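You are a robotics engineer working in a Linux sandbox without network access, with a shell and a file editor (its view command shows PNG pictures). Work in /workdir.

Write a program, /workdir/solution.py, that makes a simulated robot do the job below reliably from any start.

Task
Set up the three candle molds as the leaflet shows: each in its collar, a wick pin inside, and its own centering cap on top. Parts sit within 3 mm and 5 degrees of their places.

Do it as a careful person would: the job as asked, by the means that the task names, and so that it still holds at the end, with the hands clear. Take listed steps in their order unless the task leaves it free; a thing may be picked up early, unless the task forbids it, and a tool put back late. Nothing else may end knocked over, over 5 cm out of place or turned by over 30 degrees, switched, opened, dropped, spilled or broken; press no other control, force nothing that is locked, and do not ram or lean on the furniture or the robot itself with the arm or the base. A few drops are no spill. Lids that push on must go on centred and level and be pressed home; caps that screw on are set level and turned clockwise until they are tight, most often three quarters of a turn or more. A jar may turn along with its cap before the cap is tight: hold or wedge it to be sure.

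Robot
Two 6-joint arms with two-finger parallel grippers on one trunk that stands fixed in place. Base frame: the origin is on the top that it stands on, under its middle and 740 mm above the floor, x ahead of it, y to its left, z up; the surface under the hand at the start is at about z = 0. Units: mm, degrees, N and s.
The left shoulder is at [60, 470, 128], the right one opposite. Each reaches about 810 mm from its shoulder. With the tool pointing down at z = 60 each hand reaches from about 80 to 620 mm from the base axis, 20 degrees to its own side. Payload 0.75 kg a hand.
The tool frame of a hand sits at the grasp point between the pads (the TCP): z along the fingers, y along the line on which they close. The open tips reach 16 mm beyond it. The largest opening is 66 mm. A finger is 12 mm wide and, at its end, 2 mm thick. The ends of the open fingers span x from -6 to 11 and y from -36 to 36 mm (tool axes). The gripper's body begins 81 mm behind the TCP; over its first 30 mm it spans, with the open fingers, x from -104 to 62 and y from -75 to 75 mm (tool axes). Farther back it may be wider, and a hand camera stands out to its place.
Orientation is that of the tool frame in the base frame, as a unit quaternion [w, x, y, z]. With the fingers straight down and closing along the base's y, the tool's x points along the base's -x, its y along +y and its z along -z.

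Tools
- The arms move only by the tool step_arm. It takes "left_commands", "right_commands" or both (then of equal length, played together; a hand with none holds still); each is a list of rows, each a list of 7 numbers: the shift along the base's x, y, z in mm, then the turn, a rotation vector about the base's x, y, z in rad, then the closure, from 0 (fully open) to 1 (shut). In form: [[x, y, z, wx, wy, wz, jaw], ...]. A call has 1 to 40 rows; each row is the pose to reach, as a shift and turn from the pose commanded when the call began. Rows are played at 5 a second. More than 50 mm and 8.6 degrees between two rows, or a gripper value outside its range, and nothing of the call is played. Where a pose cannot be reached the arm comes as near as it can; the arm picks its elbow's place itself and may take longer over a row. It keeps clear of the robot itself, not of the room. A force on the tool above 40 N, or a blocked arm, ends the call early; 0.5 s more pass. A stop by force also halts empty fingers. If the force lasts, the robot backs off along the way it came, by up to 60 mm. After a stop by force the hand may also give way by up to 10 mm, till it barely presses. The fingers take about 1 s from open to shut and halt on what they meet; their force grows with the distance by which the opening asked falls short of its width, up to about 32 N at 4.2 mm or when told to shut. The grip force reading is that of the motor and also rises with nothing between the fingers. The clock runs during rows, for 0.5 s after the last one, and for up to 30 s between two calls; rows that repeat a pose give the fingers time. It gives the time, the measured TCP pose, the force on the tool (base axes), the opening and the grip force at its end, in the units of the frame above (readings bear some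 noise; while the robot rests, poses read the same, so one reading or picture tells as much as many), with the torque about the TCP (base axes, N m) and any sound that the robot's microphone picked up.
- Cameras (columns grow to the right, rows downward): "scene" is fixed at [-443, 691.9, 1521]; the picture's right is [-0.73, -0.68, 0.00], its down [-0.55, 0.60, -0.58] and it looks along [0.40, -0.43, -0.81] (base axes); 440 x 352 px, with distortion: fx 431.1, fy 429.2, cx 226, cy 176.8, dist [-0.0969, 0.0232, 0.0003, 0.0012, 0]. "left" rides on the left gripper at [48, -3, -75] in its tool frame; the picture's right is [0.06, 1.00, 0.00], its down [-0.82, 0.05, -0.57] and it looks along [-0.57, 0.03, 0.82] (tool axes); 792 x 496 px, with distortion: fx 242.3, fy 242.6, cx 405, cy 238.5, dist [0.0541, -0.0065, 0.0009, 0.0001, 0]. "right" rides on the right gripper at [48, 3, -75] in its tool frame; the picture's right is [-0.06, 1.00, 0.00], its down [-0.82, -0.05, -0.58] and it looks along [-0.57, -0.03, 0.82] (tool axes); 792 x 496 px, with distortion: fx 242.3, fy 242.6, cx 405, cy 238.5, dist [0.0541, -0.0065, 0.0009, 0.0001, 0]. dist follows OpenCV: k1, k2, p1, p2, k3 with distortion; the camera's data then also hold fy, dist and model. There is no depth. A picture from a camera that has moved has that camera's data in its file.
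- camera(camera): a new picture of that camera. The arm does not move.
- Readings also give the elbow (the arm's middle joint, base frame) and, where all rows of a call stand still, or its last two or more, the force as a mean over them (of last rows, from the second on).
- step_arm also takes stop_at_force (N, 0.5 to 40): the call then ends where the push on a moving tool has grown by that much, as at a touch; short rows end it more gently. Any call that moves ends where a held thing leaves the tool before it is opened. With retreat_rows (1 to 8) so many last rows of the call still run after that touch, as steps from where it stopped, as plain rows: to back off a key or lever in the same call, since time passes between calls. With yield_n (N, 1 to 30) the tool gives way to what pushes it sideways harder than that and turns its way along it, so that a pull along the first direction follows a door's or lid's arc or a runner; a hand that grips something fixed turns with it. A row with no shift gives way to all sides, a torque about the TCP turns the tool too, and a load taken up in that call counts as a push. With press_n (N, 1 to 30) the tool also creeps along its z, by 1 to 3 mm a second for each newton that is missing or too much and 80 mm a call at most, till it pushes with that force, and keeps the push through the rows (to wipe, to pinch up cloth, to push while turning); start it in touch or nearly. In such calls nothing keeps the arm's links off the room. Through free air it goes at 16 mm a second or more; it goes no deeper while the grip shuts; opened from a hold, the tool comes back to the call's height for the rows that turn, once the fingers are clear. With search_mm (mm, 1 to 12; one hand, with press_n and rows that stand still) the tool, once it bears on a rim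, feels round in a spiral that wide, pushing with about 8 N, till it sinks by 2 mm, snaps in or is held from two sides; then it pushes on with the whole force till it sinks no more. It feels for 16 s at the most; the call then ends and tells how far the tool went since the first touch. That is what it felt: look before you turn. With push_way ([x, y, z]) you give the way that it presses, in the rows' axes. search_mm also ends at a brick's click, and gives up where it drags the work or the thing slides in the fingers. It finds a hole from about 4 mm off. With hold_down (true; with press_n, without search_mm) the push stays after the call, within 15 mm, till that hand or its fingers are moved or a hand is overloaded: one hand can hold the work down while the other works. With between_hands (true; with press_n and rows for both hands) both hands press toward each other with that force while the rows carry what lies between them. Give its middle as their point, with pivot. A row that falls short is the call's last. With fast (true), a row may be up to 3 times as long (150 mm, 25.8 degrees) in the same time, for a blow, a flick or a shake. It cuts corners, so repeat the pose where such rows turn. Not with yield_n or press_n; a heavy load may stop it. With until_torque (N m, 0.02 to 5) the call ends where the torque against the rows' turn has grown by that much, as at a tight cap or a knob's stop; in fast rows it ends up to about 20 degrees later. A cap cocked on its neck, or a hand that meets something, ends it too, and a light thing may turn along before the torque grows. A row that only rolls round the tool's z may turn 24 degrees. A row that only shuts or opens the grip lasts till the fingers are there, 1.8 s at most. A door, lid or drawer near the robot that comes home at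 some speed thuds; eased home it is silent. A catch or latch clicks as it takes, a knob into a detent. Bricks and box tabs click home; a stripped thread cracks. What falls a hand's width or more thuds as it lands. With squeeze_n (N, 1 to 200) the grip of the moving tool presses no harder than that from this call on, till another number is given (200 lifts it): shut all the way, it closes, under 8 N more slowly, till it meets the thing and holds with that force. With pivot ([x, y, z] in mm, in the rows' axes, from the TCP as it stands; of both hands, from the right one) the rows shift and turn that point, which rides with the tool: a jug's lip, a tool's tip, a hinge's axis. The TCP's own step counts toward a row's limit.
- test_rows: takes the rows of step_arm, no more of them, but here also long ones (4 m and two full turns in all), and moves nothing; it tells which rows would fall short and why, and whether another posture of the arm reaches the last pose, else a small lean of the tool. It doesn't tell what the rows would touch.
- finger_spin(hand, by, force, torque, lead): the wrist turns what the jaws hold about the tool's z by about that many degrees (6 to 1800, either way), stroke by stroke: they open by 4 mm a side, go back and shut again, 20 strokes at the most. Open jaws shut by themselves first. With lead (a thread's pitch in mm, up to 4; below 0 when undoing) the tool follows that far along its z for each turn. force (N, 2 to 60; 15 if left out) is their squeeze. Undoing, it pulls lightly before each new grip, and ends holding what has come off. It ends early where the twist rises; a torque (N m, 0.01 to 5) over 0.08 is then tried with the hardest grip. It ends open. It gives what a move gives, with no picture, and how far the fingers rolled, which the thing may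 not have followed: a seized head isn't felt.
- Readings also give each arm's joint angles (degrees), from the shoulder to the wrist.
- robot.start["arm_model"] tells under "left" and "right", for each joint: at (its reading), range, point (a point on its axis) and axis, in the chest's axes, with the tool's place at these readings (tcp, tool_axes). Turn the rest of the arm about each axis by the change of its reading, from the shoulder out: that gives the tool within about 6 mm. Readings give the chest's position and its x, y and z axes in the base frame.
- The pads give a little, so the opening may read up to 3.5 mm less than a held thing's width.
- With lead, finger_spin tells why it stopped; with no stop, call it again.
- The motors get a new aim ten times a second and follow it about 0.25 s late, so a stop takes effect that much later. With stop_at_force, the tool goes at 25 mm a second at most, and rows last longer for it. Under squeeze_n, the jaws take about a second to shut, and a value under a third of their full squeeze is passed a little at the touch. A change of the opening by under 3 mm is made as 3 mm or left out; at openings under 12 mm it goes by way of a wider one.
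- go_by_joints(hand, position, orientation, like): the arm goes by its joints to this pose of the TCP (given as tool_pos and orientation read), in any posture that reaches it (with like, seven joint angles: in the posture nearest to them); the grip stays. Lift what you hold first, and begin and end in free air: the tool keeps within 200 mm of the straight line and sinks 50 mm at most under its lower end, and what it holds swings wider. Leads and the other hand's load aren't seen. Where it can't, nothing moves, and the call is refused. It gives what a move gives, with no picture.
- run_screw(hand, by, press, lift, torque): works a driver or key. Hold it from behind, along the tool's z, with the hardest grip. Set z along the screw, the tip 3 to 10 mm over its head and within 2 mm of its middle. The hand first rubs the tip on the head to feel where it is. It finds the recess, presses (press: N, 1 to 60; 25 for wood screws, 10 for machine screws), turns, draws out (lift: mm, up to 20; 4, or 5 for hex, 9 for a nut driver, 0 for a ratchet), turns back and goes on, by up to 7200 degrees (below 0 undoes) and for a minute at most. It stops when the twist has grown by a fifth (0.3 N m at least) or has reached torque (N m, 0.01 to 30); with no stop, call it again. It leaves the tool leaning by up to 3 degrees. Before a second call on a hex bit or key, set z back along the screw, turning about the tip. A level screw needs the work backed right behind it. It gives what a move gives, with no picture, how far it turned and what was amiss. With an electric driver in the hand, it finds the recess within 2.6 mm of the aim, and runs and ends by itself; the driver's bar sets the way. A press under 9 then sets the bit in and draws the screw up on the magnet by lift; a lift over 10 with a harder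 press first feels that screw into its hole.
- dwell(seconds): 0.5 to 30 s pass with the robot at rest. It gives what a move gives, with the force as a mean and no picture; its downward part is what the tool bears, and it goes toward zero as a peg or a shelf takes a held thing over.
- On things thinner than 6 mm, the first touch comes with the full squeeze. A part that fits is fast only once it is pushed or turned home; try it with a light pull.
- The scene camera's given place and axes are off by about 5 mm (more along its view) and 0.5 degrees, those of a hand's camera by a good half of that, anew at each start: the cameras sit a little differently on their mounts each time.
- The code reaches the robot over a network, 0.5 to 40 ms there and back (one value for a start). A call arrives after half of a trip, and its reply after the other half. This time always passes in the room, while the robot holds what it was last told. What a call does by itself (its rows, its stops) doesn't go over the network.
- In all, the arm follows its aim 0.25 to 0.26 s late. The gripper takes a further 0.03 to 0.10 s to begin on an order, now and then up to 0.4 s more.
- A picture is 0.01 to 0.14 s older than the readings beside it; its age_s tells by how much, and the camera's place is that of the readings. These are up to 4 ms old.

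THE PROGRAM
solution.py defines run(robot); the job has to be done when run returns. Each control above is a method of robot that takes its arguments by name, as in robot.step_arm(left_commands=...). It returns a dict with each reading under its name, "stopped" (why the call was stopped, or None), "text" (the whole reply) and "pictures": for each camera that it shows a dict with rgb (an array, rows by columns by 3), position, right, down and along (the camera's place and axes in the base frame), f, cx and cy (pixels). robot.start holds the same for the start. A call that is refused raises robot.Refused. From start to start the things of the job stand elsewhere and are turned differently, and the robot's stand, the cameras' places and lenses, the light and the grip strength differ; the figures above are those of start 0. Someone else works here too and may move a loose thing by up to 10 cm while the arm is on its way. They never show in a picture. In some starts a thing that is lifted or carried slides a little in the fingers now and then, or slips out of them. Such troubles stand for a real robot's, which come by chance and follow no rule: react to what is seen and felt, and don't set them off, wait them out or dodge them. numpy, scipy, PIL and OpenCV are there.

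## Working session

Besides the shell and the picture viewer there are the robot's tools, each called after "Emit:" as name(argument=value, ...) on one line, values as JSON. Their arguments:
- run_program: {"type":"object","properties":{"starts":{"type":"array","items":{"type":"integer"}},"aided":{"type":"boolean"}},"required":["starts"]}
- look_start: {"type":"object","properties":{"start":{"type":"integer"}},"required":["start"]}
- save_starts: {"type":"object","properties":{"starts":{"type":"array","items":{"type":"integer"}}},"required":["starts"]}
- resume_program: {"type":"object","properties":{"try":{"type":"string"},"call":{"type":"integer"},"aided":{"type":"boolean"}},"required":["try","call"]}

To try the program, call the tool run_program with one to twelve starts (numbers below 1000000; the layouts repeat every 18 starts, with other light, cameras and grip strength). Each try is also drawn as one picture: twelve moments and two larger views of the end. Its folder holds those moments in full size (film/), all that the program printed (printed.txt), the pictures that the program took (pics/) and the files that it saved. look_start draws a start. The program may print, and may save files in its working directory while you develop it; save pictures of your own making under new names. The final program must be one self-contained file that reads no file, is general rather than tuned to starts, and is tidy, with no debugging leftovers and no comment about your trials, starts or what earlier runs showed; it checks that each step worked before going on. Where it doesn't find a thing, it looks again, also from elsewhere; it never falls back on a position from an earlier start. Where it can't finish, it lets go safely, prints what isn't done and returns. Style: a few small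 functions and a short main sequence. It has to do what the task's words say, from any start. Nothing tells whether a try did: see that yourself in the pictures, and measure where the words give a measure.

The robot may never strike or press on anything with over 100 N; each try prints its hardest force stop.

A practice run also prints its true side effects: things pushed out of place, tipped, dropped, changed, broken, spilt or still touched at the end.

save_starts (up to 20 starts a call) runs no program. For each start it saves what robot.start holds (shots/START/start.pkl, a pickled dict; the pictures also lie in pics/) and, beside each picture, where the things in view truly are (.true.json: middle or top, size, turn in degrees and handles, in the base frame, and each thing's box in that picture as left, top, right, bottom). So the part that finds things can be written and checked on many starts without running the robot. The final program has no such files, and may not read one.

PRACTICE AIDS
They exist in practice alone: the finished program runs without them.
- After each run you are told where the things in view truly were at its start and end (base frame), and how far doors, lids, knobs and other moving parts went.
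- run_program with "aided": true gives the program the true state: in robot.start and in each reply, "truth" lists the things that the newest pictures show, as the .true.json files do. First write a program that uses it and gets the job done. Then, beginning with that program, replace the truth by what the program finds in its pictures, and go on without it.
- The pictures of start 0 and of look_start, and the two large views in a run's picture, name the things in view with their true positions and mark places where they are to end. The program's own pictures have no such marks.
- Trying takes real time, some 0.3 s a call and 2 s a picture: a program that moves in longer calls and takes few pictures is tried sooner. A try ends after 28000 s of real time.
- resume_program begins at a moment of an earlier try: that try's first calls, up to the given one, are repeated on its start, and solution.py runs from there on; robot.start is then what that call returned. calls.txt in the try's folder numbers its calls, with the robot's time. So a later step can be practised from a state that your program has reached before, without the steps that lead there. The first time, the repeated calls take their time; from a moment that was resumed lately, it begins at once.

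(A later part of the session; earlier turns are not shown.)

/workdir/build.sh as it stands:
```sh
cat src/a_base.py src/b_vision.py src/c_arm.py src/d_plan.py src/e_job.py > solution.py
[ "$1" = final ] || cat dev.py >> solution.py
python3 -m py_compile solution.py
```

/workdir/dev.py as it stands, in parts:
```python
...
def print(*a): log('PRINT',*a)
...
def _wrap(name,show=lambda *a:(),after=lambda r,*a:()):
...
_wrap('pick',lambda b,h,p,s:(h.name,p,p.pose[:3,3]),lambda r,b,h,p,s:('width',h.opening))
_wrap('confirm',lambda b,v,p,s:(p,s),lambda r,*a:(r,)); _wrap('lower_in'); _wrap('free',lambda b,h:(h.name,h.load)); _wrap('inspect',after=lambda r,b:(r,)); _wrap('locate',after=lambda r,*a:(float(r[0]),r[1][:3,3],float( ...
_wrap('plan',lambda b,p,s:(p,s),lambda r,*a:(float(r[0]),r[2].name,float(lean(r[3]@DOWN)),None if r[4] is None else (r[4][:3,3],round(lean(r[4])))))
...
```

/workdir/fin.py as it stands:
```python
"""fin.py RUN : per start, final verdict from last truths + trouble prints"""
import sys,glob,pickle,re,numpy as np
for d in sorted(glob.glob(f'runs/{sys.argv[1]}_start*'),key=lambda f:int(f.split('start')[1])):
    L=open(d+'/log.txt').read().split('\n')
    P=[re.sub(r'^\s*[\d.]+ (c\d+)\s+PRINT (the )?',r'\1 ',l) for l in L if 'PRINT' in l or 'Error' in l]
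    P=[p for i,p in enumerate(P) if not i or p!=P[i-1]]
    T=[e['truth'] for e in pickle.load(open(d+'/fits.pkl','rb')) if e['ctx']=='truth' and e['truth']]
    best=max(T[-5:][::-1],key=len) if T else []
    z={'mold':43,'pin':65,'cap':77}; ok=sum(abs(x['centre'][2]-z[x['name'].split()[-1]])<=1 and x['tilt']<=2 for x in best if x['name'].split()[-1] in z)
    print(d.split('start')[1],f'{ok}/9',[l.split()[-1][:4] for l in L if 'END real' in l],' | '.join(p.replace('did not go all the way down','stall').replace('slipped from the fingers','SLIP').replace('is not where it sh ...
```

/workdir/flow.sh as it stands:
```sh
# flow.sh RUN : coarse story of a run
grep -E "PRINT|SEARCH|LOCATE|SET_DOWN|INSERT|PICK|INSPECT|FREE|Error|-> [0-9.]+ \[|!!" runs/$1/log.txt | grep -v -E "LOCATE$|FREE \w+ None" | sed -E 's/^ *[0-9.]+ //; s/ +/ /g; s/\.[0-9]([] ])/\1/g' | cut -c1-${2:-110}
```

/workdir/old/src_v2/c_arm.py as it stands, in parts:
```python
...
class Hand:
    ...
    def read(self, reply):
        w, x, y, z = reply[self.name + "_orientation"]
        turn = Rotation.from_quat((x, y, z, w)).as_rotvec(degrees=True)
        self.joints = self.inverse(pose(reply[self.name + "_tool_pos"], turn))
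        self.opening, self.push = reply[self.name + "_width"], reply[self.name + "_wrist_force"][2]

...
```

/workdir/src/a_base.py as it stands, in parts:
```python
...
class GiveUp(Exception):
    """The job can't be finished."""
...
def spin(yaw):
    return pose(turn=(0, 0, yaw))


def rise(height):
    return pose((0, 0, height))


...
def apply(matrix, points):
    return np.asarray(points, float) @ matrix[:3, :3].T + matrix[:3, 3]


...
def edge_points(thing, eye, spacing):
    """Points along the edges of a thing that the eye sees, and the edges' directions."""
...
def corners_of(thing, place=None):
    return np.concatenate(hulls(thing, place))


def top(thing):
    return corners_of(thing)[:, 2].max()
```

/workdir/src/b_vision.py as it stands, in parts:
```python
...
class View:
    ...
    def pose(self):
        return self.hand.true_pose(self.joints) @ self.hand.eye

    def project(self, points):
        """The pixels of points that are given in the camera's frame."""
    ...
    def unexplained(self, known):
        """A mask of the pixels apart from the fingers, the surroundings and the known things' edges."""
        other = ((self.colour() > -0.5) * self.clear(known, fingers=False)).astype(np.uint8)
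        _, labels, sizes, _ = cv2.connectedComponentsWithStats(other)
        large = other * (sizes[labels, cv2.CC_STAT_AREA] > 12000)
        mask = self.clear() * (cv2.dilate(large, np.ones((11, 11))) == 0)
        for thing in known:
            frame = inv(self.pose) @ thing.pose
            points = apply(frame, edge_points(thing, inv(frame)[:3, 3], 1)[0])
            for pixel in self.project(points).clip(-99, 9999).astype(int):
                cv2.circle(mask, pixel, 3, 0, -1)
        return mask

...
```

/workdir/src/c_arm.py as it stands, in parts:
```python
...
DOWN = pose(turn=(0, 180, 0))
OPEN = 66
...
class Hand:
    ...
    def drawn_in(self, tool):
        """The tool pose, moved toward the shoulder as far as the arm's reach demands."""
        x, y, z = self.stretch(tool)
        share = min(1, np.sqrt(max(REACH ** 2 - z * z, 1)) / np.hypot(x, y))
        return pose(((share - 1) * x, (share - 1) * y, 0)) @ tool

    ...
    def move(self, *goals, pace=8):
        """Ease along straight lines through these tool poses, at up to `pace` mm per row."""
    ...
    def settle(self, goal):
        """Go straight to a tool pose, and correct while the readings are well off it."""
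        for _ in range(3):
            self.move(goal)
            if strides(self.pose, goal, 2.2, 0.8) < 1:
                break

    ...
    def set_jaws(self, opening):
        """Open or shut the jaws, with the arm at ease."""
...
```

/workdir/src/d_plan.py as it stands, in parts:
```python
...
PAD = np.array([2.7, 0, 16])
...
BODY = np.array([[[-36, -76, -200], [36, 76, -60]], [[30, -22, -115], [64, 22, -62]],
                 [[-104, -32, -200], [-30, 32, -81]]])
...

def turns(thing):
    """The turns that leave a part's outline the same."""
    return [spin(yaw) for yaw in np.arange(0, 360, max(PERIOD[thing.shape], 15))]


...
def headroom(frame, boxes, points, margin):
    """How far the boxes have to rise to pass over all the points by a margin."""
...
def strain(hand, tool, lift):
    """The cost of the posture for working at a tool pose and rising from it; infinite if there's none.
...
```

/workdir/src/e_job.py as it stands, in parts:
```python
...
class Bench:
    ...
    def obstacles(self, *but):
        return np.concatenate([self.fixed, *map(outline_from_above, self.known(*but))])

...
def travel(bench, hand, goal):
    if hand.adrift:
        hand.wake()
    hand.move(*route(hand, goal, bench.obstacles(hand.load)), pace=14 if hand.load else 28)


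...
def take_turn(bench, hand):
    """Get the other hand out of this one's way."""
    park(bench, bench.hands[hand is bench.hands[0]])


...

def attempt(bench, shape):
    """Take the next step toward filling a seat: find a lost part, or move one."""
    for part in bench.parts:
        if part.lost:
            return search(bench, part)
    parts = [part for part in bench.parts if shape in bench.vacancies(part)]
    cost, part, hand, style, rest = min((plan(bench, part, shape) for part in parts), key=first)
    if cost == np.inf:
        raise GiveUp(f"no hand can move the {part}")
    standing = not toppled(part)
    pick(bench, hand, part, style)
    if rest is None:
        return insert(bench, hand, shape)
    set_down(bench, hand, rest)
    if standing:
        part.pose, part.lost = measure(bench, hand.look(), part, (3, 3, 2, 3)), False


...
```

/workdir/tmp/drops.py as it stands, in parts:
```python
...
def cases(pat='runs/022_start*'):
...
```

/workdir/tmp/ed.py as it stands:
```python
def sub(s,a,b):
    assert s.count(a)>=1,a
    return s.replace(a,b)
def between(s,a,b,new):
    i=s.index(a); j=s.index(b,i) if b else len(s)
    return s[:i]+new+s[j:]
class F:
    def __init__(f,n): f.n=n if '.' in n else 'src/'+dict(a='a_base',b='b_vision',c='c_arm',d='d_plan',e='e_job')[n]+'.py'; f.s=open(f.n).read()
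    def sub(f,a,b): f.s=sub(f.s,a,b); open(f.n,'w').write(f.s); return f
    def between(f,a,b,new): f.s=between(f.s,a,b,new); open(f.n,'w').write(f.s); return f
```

```bash
cd /workdir; python3 fin.py 029 | cut -c1-420; for s in 107 111 113; do echo == $s; sh flow.sh 029_start$s | tail -12; grep "\[pic" runs/029_start$s/log.txt | tail -1 | cut -c1-200; done
```

```text
107 8/9 ['1279'] c53 round mold SLIP | c70 round mold GONE | c245 pin SLIP | c375 hexagon cap SLIP | c418 no hand can move the hexagon cap | c419 Not in place: hexagon cap
108 9/9 ['1176'] c53 round mold SLIP | c159 pin did not go in | c219 pin SLIP | c270 round cap GONE | c365 hexagon cap SLIP | c417 DONE
109 9/9 ['1417'] c84 square mold SLIP | c206 pin SLIP | c318 round cap SLIP | c525 DONE
110 9/9 ['1203'] c106 square mold SLIP | c248 pin SLIP | c369 square cap SLIP | c458 DONE
111 1/9 ['396.'] c81 square mold SLIP | c106 no hand can move the square mold | c107 Not in place: square mold, hexagon mold, pin, pin, pin, round cap
112 9/9 ['1307'] c55 round mold SLIP | c83 round mold SLIP | c239 pin SLIP | c416 hexagon cap SLIP | c476 DONE
113 5/9 ['1283'] c55 round mold SLIP | c181 pin SLIP | c263 pin GONE | c375 no hand can move the pin | c376 Not in place: pin, round cap, square cap, hexagon cap
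114 9/9 ['1747'] c47 round mold GONE | c88 round mold SLIP | c107 round mold GONE | c294 pin SLIP | c459 hexagon cap SLIP | c574 DONE
115 9/9 ['1073'] c105 square mold SLIP | c124 square mold GONE | c259 pin SLIP | c287 round cap SLIP | c397 DONE
116 9/9 ['1228'] c55 round mold SLIP | c207 pin SLIP | c349 square cap SLIP | c446 DONE
117 9/9 ['1005'] c52 round mold SLIP | c220 pin SLIP | c278 round cap SLIP | c386 DONE
118 9/9 ['1161'] c47 round mold GONE | c98 square mold SLIP | c283 pin SLIP | c364 square cap SLIP | c436 DONE
== 107
c344 PICK left hexagon cap [117 281 -0]
c353 SET_DOWN left hexagon cap [120. 100. 0.]
c363 PICK right hexagon cap [120 100 -0]
c374 INSERT right hexagon cap hexagon
c375 PRINT the hexagon cap slipped from the fingers
c375 PRINT the hexagon cap slipped from the fingers
c377 SEARCH hexagon cap [ 257 -104. 138]
c390 -> 0.39 [238 -38 31] 41.46 (16s)
c405 -> 0.32 [240 -47 35. ] 140.33 (19s)
c418 -> 0.41 [237 -50 44] 137.03 (16s)
c418 PRINT no hand can move the hexagon cap
c419 PRINT Not in place: hexagon cap
 827.5 c418   [pic 115 right ] hexagon centering cap [234.0, -46.0, 36.0] t134 y52.0
== 111
c42 PICK right round mold [ 298 -425 -0]
c52 INSERT right round mold round
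c70 PICK right square mold [442 -37. 0]
c80 INSERT right square mold square
c81 PRINT the square mold slipped from the fingers
c81 PRINT the square mold slipped from the fingers
c83 SEARCH square mold [316 66 44. ]
c106 -> 0.57 [381 42. 22] 86.14 (28s)
c106 PRINT no hand can move the square mold
c107 PRINT Not in place: square mold, hexagon mold, pin, pin, pin, round cap, square cap, hexagon cap
 201.5 c106   [pic 36 right ] square mold [412.0, 36.0, 25.0] t88 y-144.0
== 113
c265 SEARCH pin [318 71 19]
c278 -> 0.37 [214 36 11] 87.15 (40s)
c288 -> 0.31 [216 48 1] 75.11 (11s)
c300 -> 0.14 [405 98 1. ] 79.35 (16s)
c315 -> 0.34 [218 77 6] 81.28 (35s)
c326 -> 0.30 [218 34 19] 99.99 (48s)
c339 -> 0.17 [230 46. 28] 93.92 (19s)
c350 -> 0.33 [215 37 2. ] 76.94 (13s)
c364 -> 0.43 [195. -85 14] 88.12 (15s)
c375 -> 0.44 [200 -85 17] 95.45 (12s)
c375 PRINT no hand can move the pin
c376 PRINT Not in place: pin, round cap, square cap, hexagon cap
 866.7 c375   [pic 117 right ] 
```

```bash
cd /workdir; grep "\[pic" runs/029_start113/log.txt | sed -n '56,68p' | cut -c1-120;  python3 show.py 029_start107 102 113 029_start111 31 34 029_start113 62 66 -r
```

```text
 367.6 c198   [pic 56 left ] wick pin [329.0, 23.0, 10.0] t100 y-155.0
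 369.1 c200   [pic 57 left ] wick pin [329.0, 23.0, 10.0] t100 y-155.0
 375.0 c205   [pic 58 left ] wick pin [327.0, 27.0, 16.0] t94 y-158.0
 381.9 c207     [pic 59 left ] wick pin [129.0, -54.0, 102.0] t91 y149.0
 411.9 c230   [pic 60 left ] 
 435.1 c233   [pic 61 right ] 
 436.4 c235   [pic 62 right ] 
 442.1 c240   [pic 63 right ] 
 449.7 c242     [pic 64 right ] 
 477.3 c261   [pic 65 right ] 
 494.2 c263   [pic 66 right ] 
 510.2 c268   [pic 67 left ] 
 513.4 c270   [pic 68 left ] 
```

View /workdir/tmp/a.png

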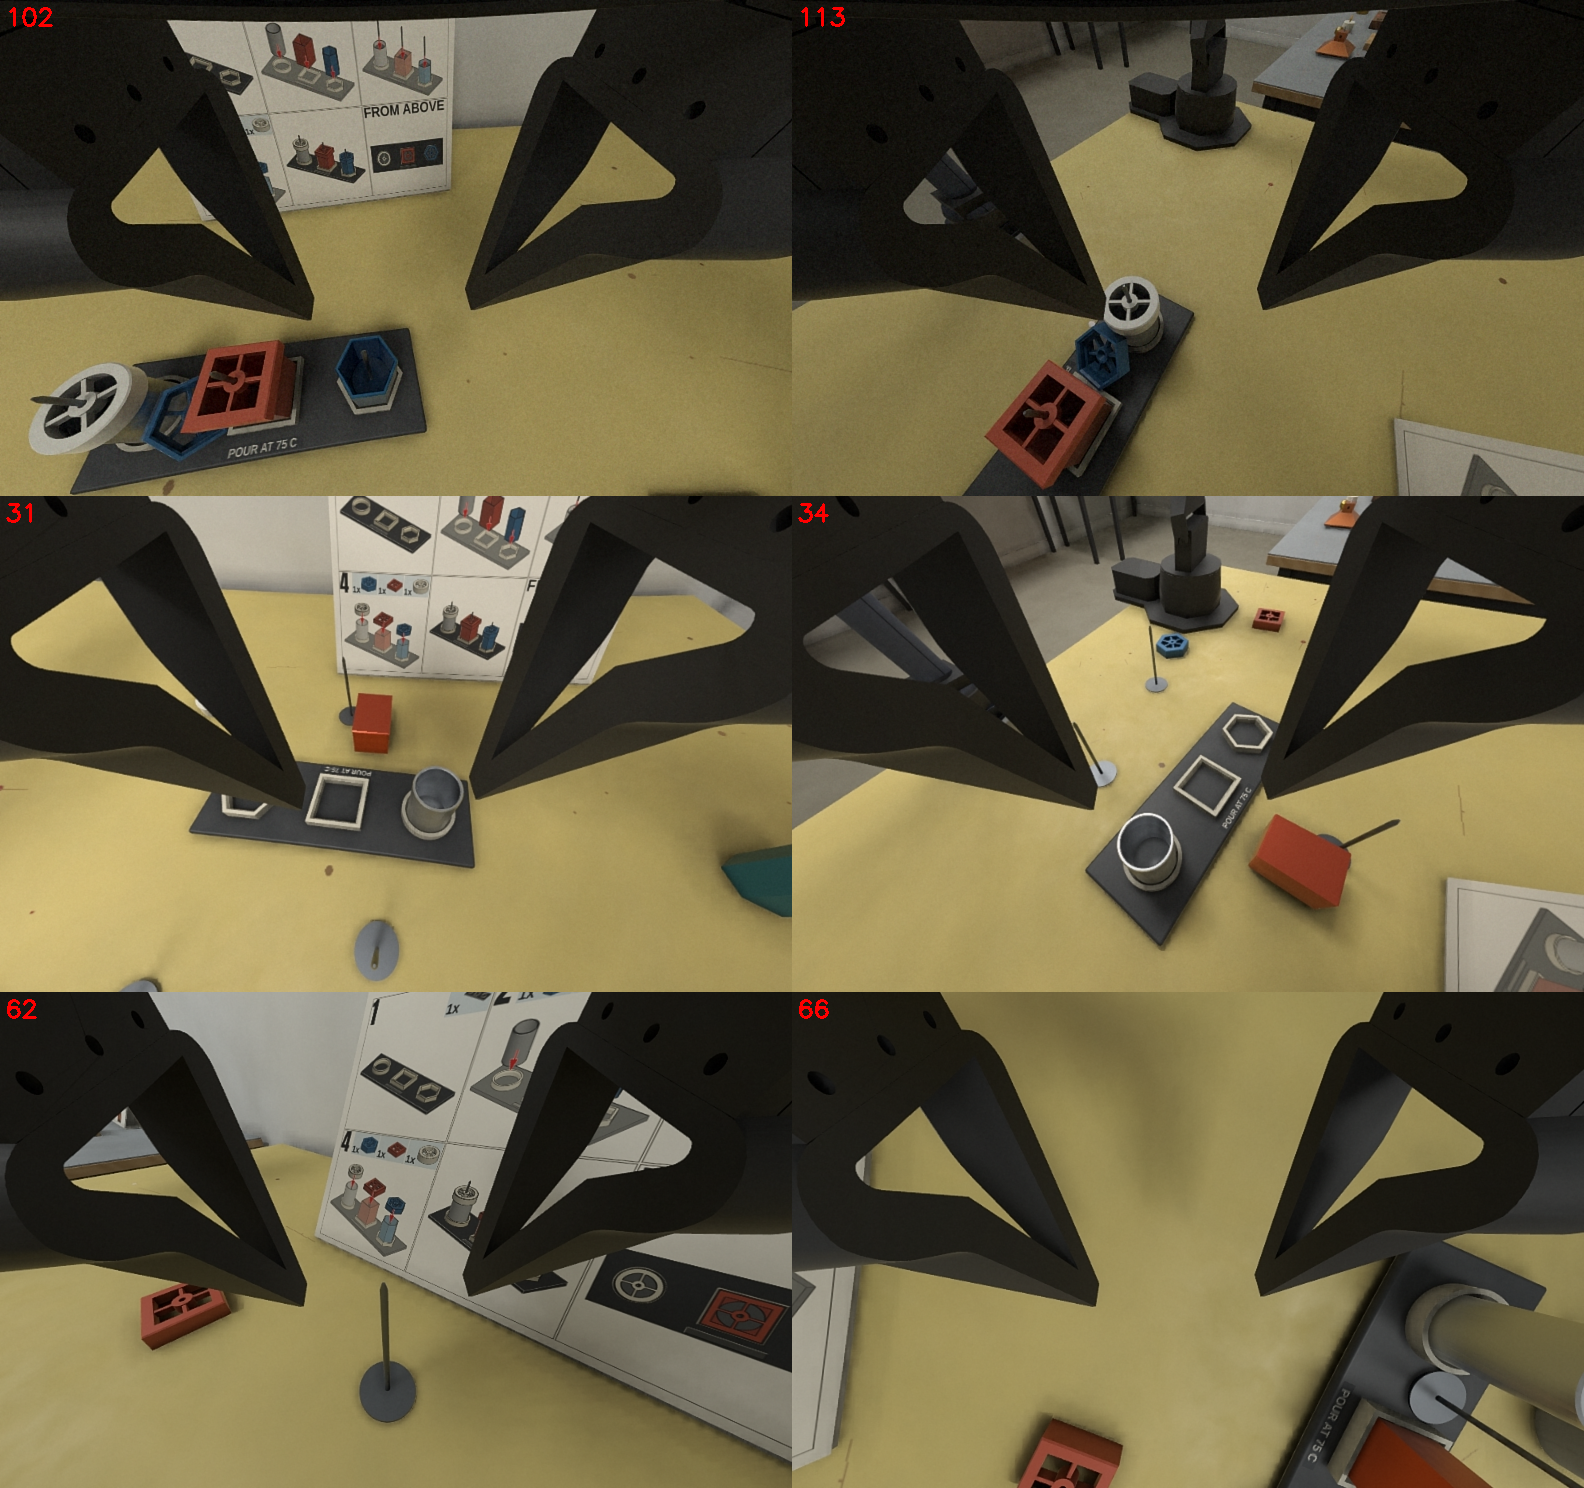

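```bash
cd /workdir; cp -r src old/src_v7; python3 - <<'E'
exec(open('tmp/ed.py').read())
F('b').sub('''            points = apply(frame, edge_points(thing, inv(frame)[:3, 3], 1)[0])
            for pixel in self.project(points).clip(-99, 9999).astype(int):
''','''            eyes = [inv(frame)[:3, 3]] + [np.array([0, 0, 1e5])] * (thing.kind == "plate")
            points = apply(frame, np.concatenate([edge_points(thing, eye, 1)[0] for eye in eyes]))
            for pixel in self.project(points).clip(-99, 9999).astype(int):
''')
F('d').sub('''

def turns(thing):''','''SHUT = np.r_[[[[-5, -9, 0], [10, 9, 16]], [[-17, -21, -25], [18, 21, 0]], [[-32, -35, -60], [26, 35, -25]]], BODY]


def turns(thing):''')
F('e').sub('''def attempt(bench, shape):''','''def strokes(bench, part):
    """The ways to push a part toward open table: each a cost, a hand and a line of tool poses."""
    corners, points = corners_of(part), bench.obstacles(part)
    middle, tall = corners.mean(0), KDTree(points[points[:, 2] > corners[:, 2].min() + 5, :2])
    for hand, angle, yaw in product(bench.hands, range(0, 360, 15), range(0, 360, 90)):
        way = spin(angle)[:3, 0]
        behind = middle + (((corners - middle) @ way).min() - 22) * way
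        line = [pose(behind + step * way, (0, 0, angle + yaw)) @ DOWN @ pose(-PAD) for step in range(0, 100, 15)]
        lift = max(0, *(headroom(tool, SHUT, points, 3) for tool in line))
        room = tall.query(middle[:2] + np.outer((20, 45, 70), way[:2]))[0].clip(0, 80)
        cost = max(strain(hand, rise(lift) @ tool, 60) for tool in line) + (lift - room.sum()) / 5
        if middle[2] + lift < top(part) - 6 and cost < np.inf:
            yield cost + norm(middle + 70 * way - (270, 0, 0)) / 30, hand, [rise(lift) @ tool for tool in line]


def shove(bench, part):
    """Push a part that is too hemmed in to be gripped into the open, with the fingers shut."""
    _, hand, line = min(strokes(bench, part), key=first, default=(0, None, None))
    if hand is None:
        raise GiveUp(f"no hand can move the {part}")
    take_turn(bench, hand)
    travel(bench, hand, hand.drawn_in(rise(140 - line[0][2, 3]) @ line[0]))
    hand.set_jaws(0)
    part.lost = True
    hand.settle(rise(25) @ line[0])
    hand.settle(line[0])
    hand.move(line[-1], pace=4)
    hand.move(line[-2], hand.drawn_in(rise(140 - line[0][2, 3]) @ line[-2]))
    hand.set_jaws(OPEN)


def attempt(bench, shape):''').sub('''        raise GiveUp(f"no hand can move the {part}")
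    standing''','''        return shove(bench, part)
    standing''')
F('dev.py').sub("_wrap('lower_in');","_wrap('lower_in'); _wrap('shove',lambda b,p:(p,p.pose[:3,3])); _wrap('find_plate');")
F('flow.sh').sub('PRINT|','PRINT|SHOVE|')
E
sh build.sh; python3 - <<'E'
from tmp.drops import *
C=cases('runs/029_start*'); print(len(C)); print([(i,d['run'][-3:],d['part'][1][0]+d['part'][0],len(d['shots'])) for i,d in enumerate(C) if d['run'][-3:] in('107','113')])
E
```

```text
61
[(0, '107', 'rmold', 6), (1, '107', 'rmold', 6), (2, '107', 'rmold', 6), (3, '107', 'hcap', 6), (4, '107', 'hcap', 7), (5, '107', 'hcap', 6), (25, '113', 'rmold', 5), (26, '113', 'rpin', 6), (27, '113', 'rpin', 6), (28, '113', 'rpin', 5), (29, '113', 'rpin', 6), (30, '113', 'rpin', 7), (31, '113', 'rpin', 5), (32, '113', 'rpin', 6), (33, '113', 'rpin', 5), (34, '113', 'rpin', 6), (35, '113', 'rpin', 5)]
```

```bash
cd /workdir; ls; wc -l src/*.py
```

```text
__pycache__
an1.py
build.sh
cal1.py
cal2.py
cal3.py
cal4.py
cal5.py
cal6.py
dev.py
devlib.py
devtools.py
exp1.py
exp2.py
fin.py
flow.sh
lay.py
layouts.txt
old
pics
reach.py
runs
sec.sh
shots
show.py
solution.py
src
start0
summ.py
sv.py
sv2.py
sv3.py
sv4.py
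sv5.py
sv6.py
sv7.py
t1.py
tmp
vis0.py
  237 src/a_base.py
  322 src/b_vision.py
  224 src/c_arm.py
  140 src/d_plan.py
  523 src/e_job.py
 1446 total
```

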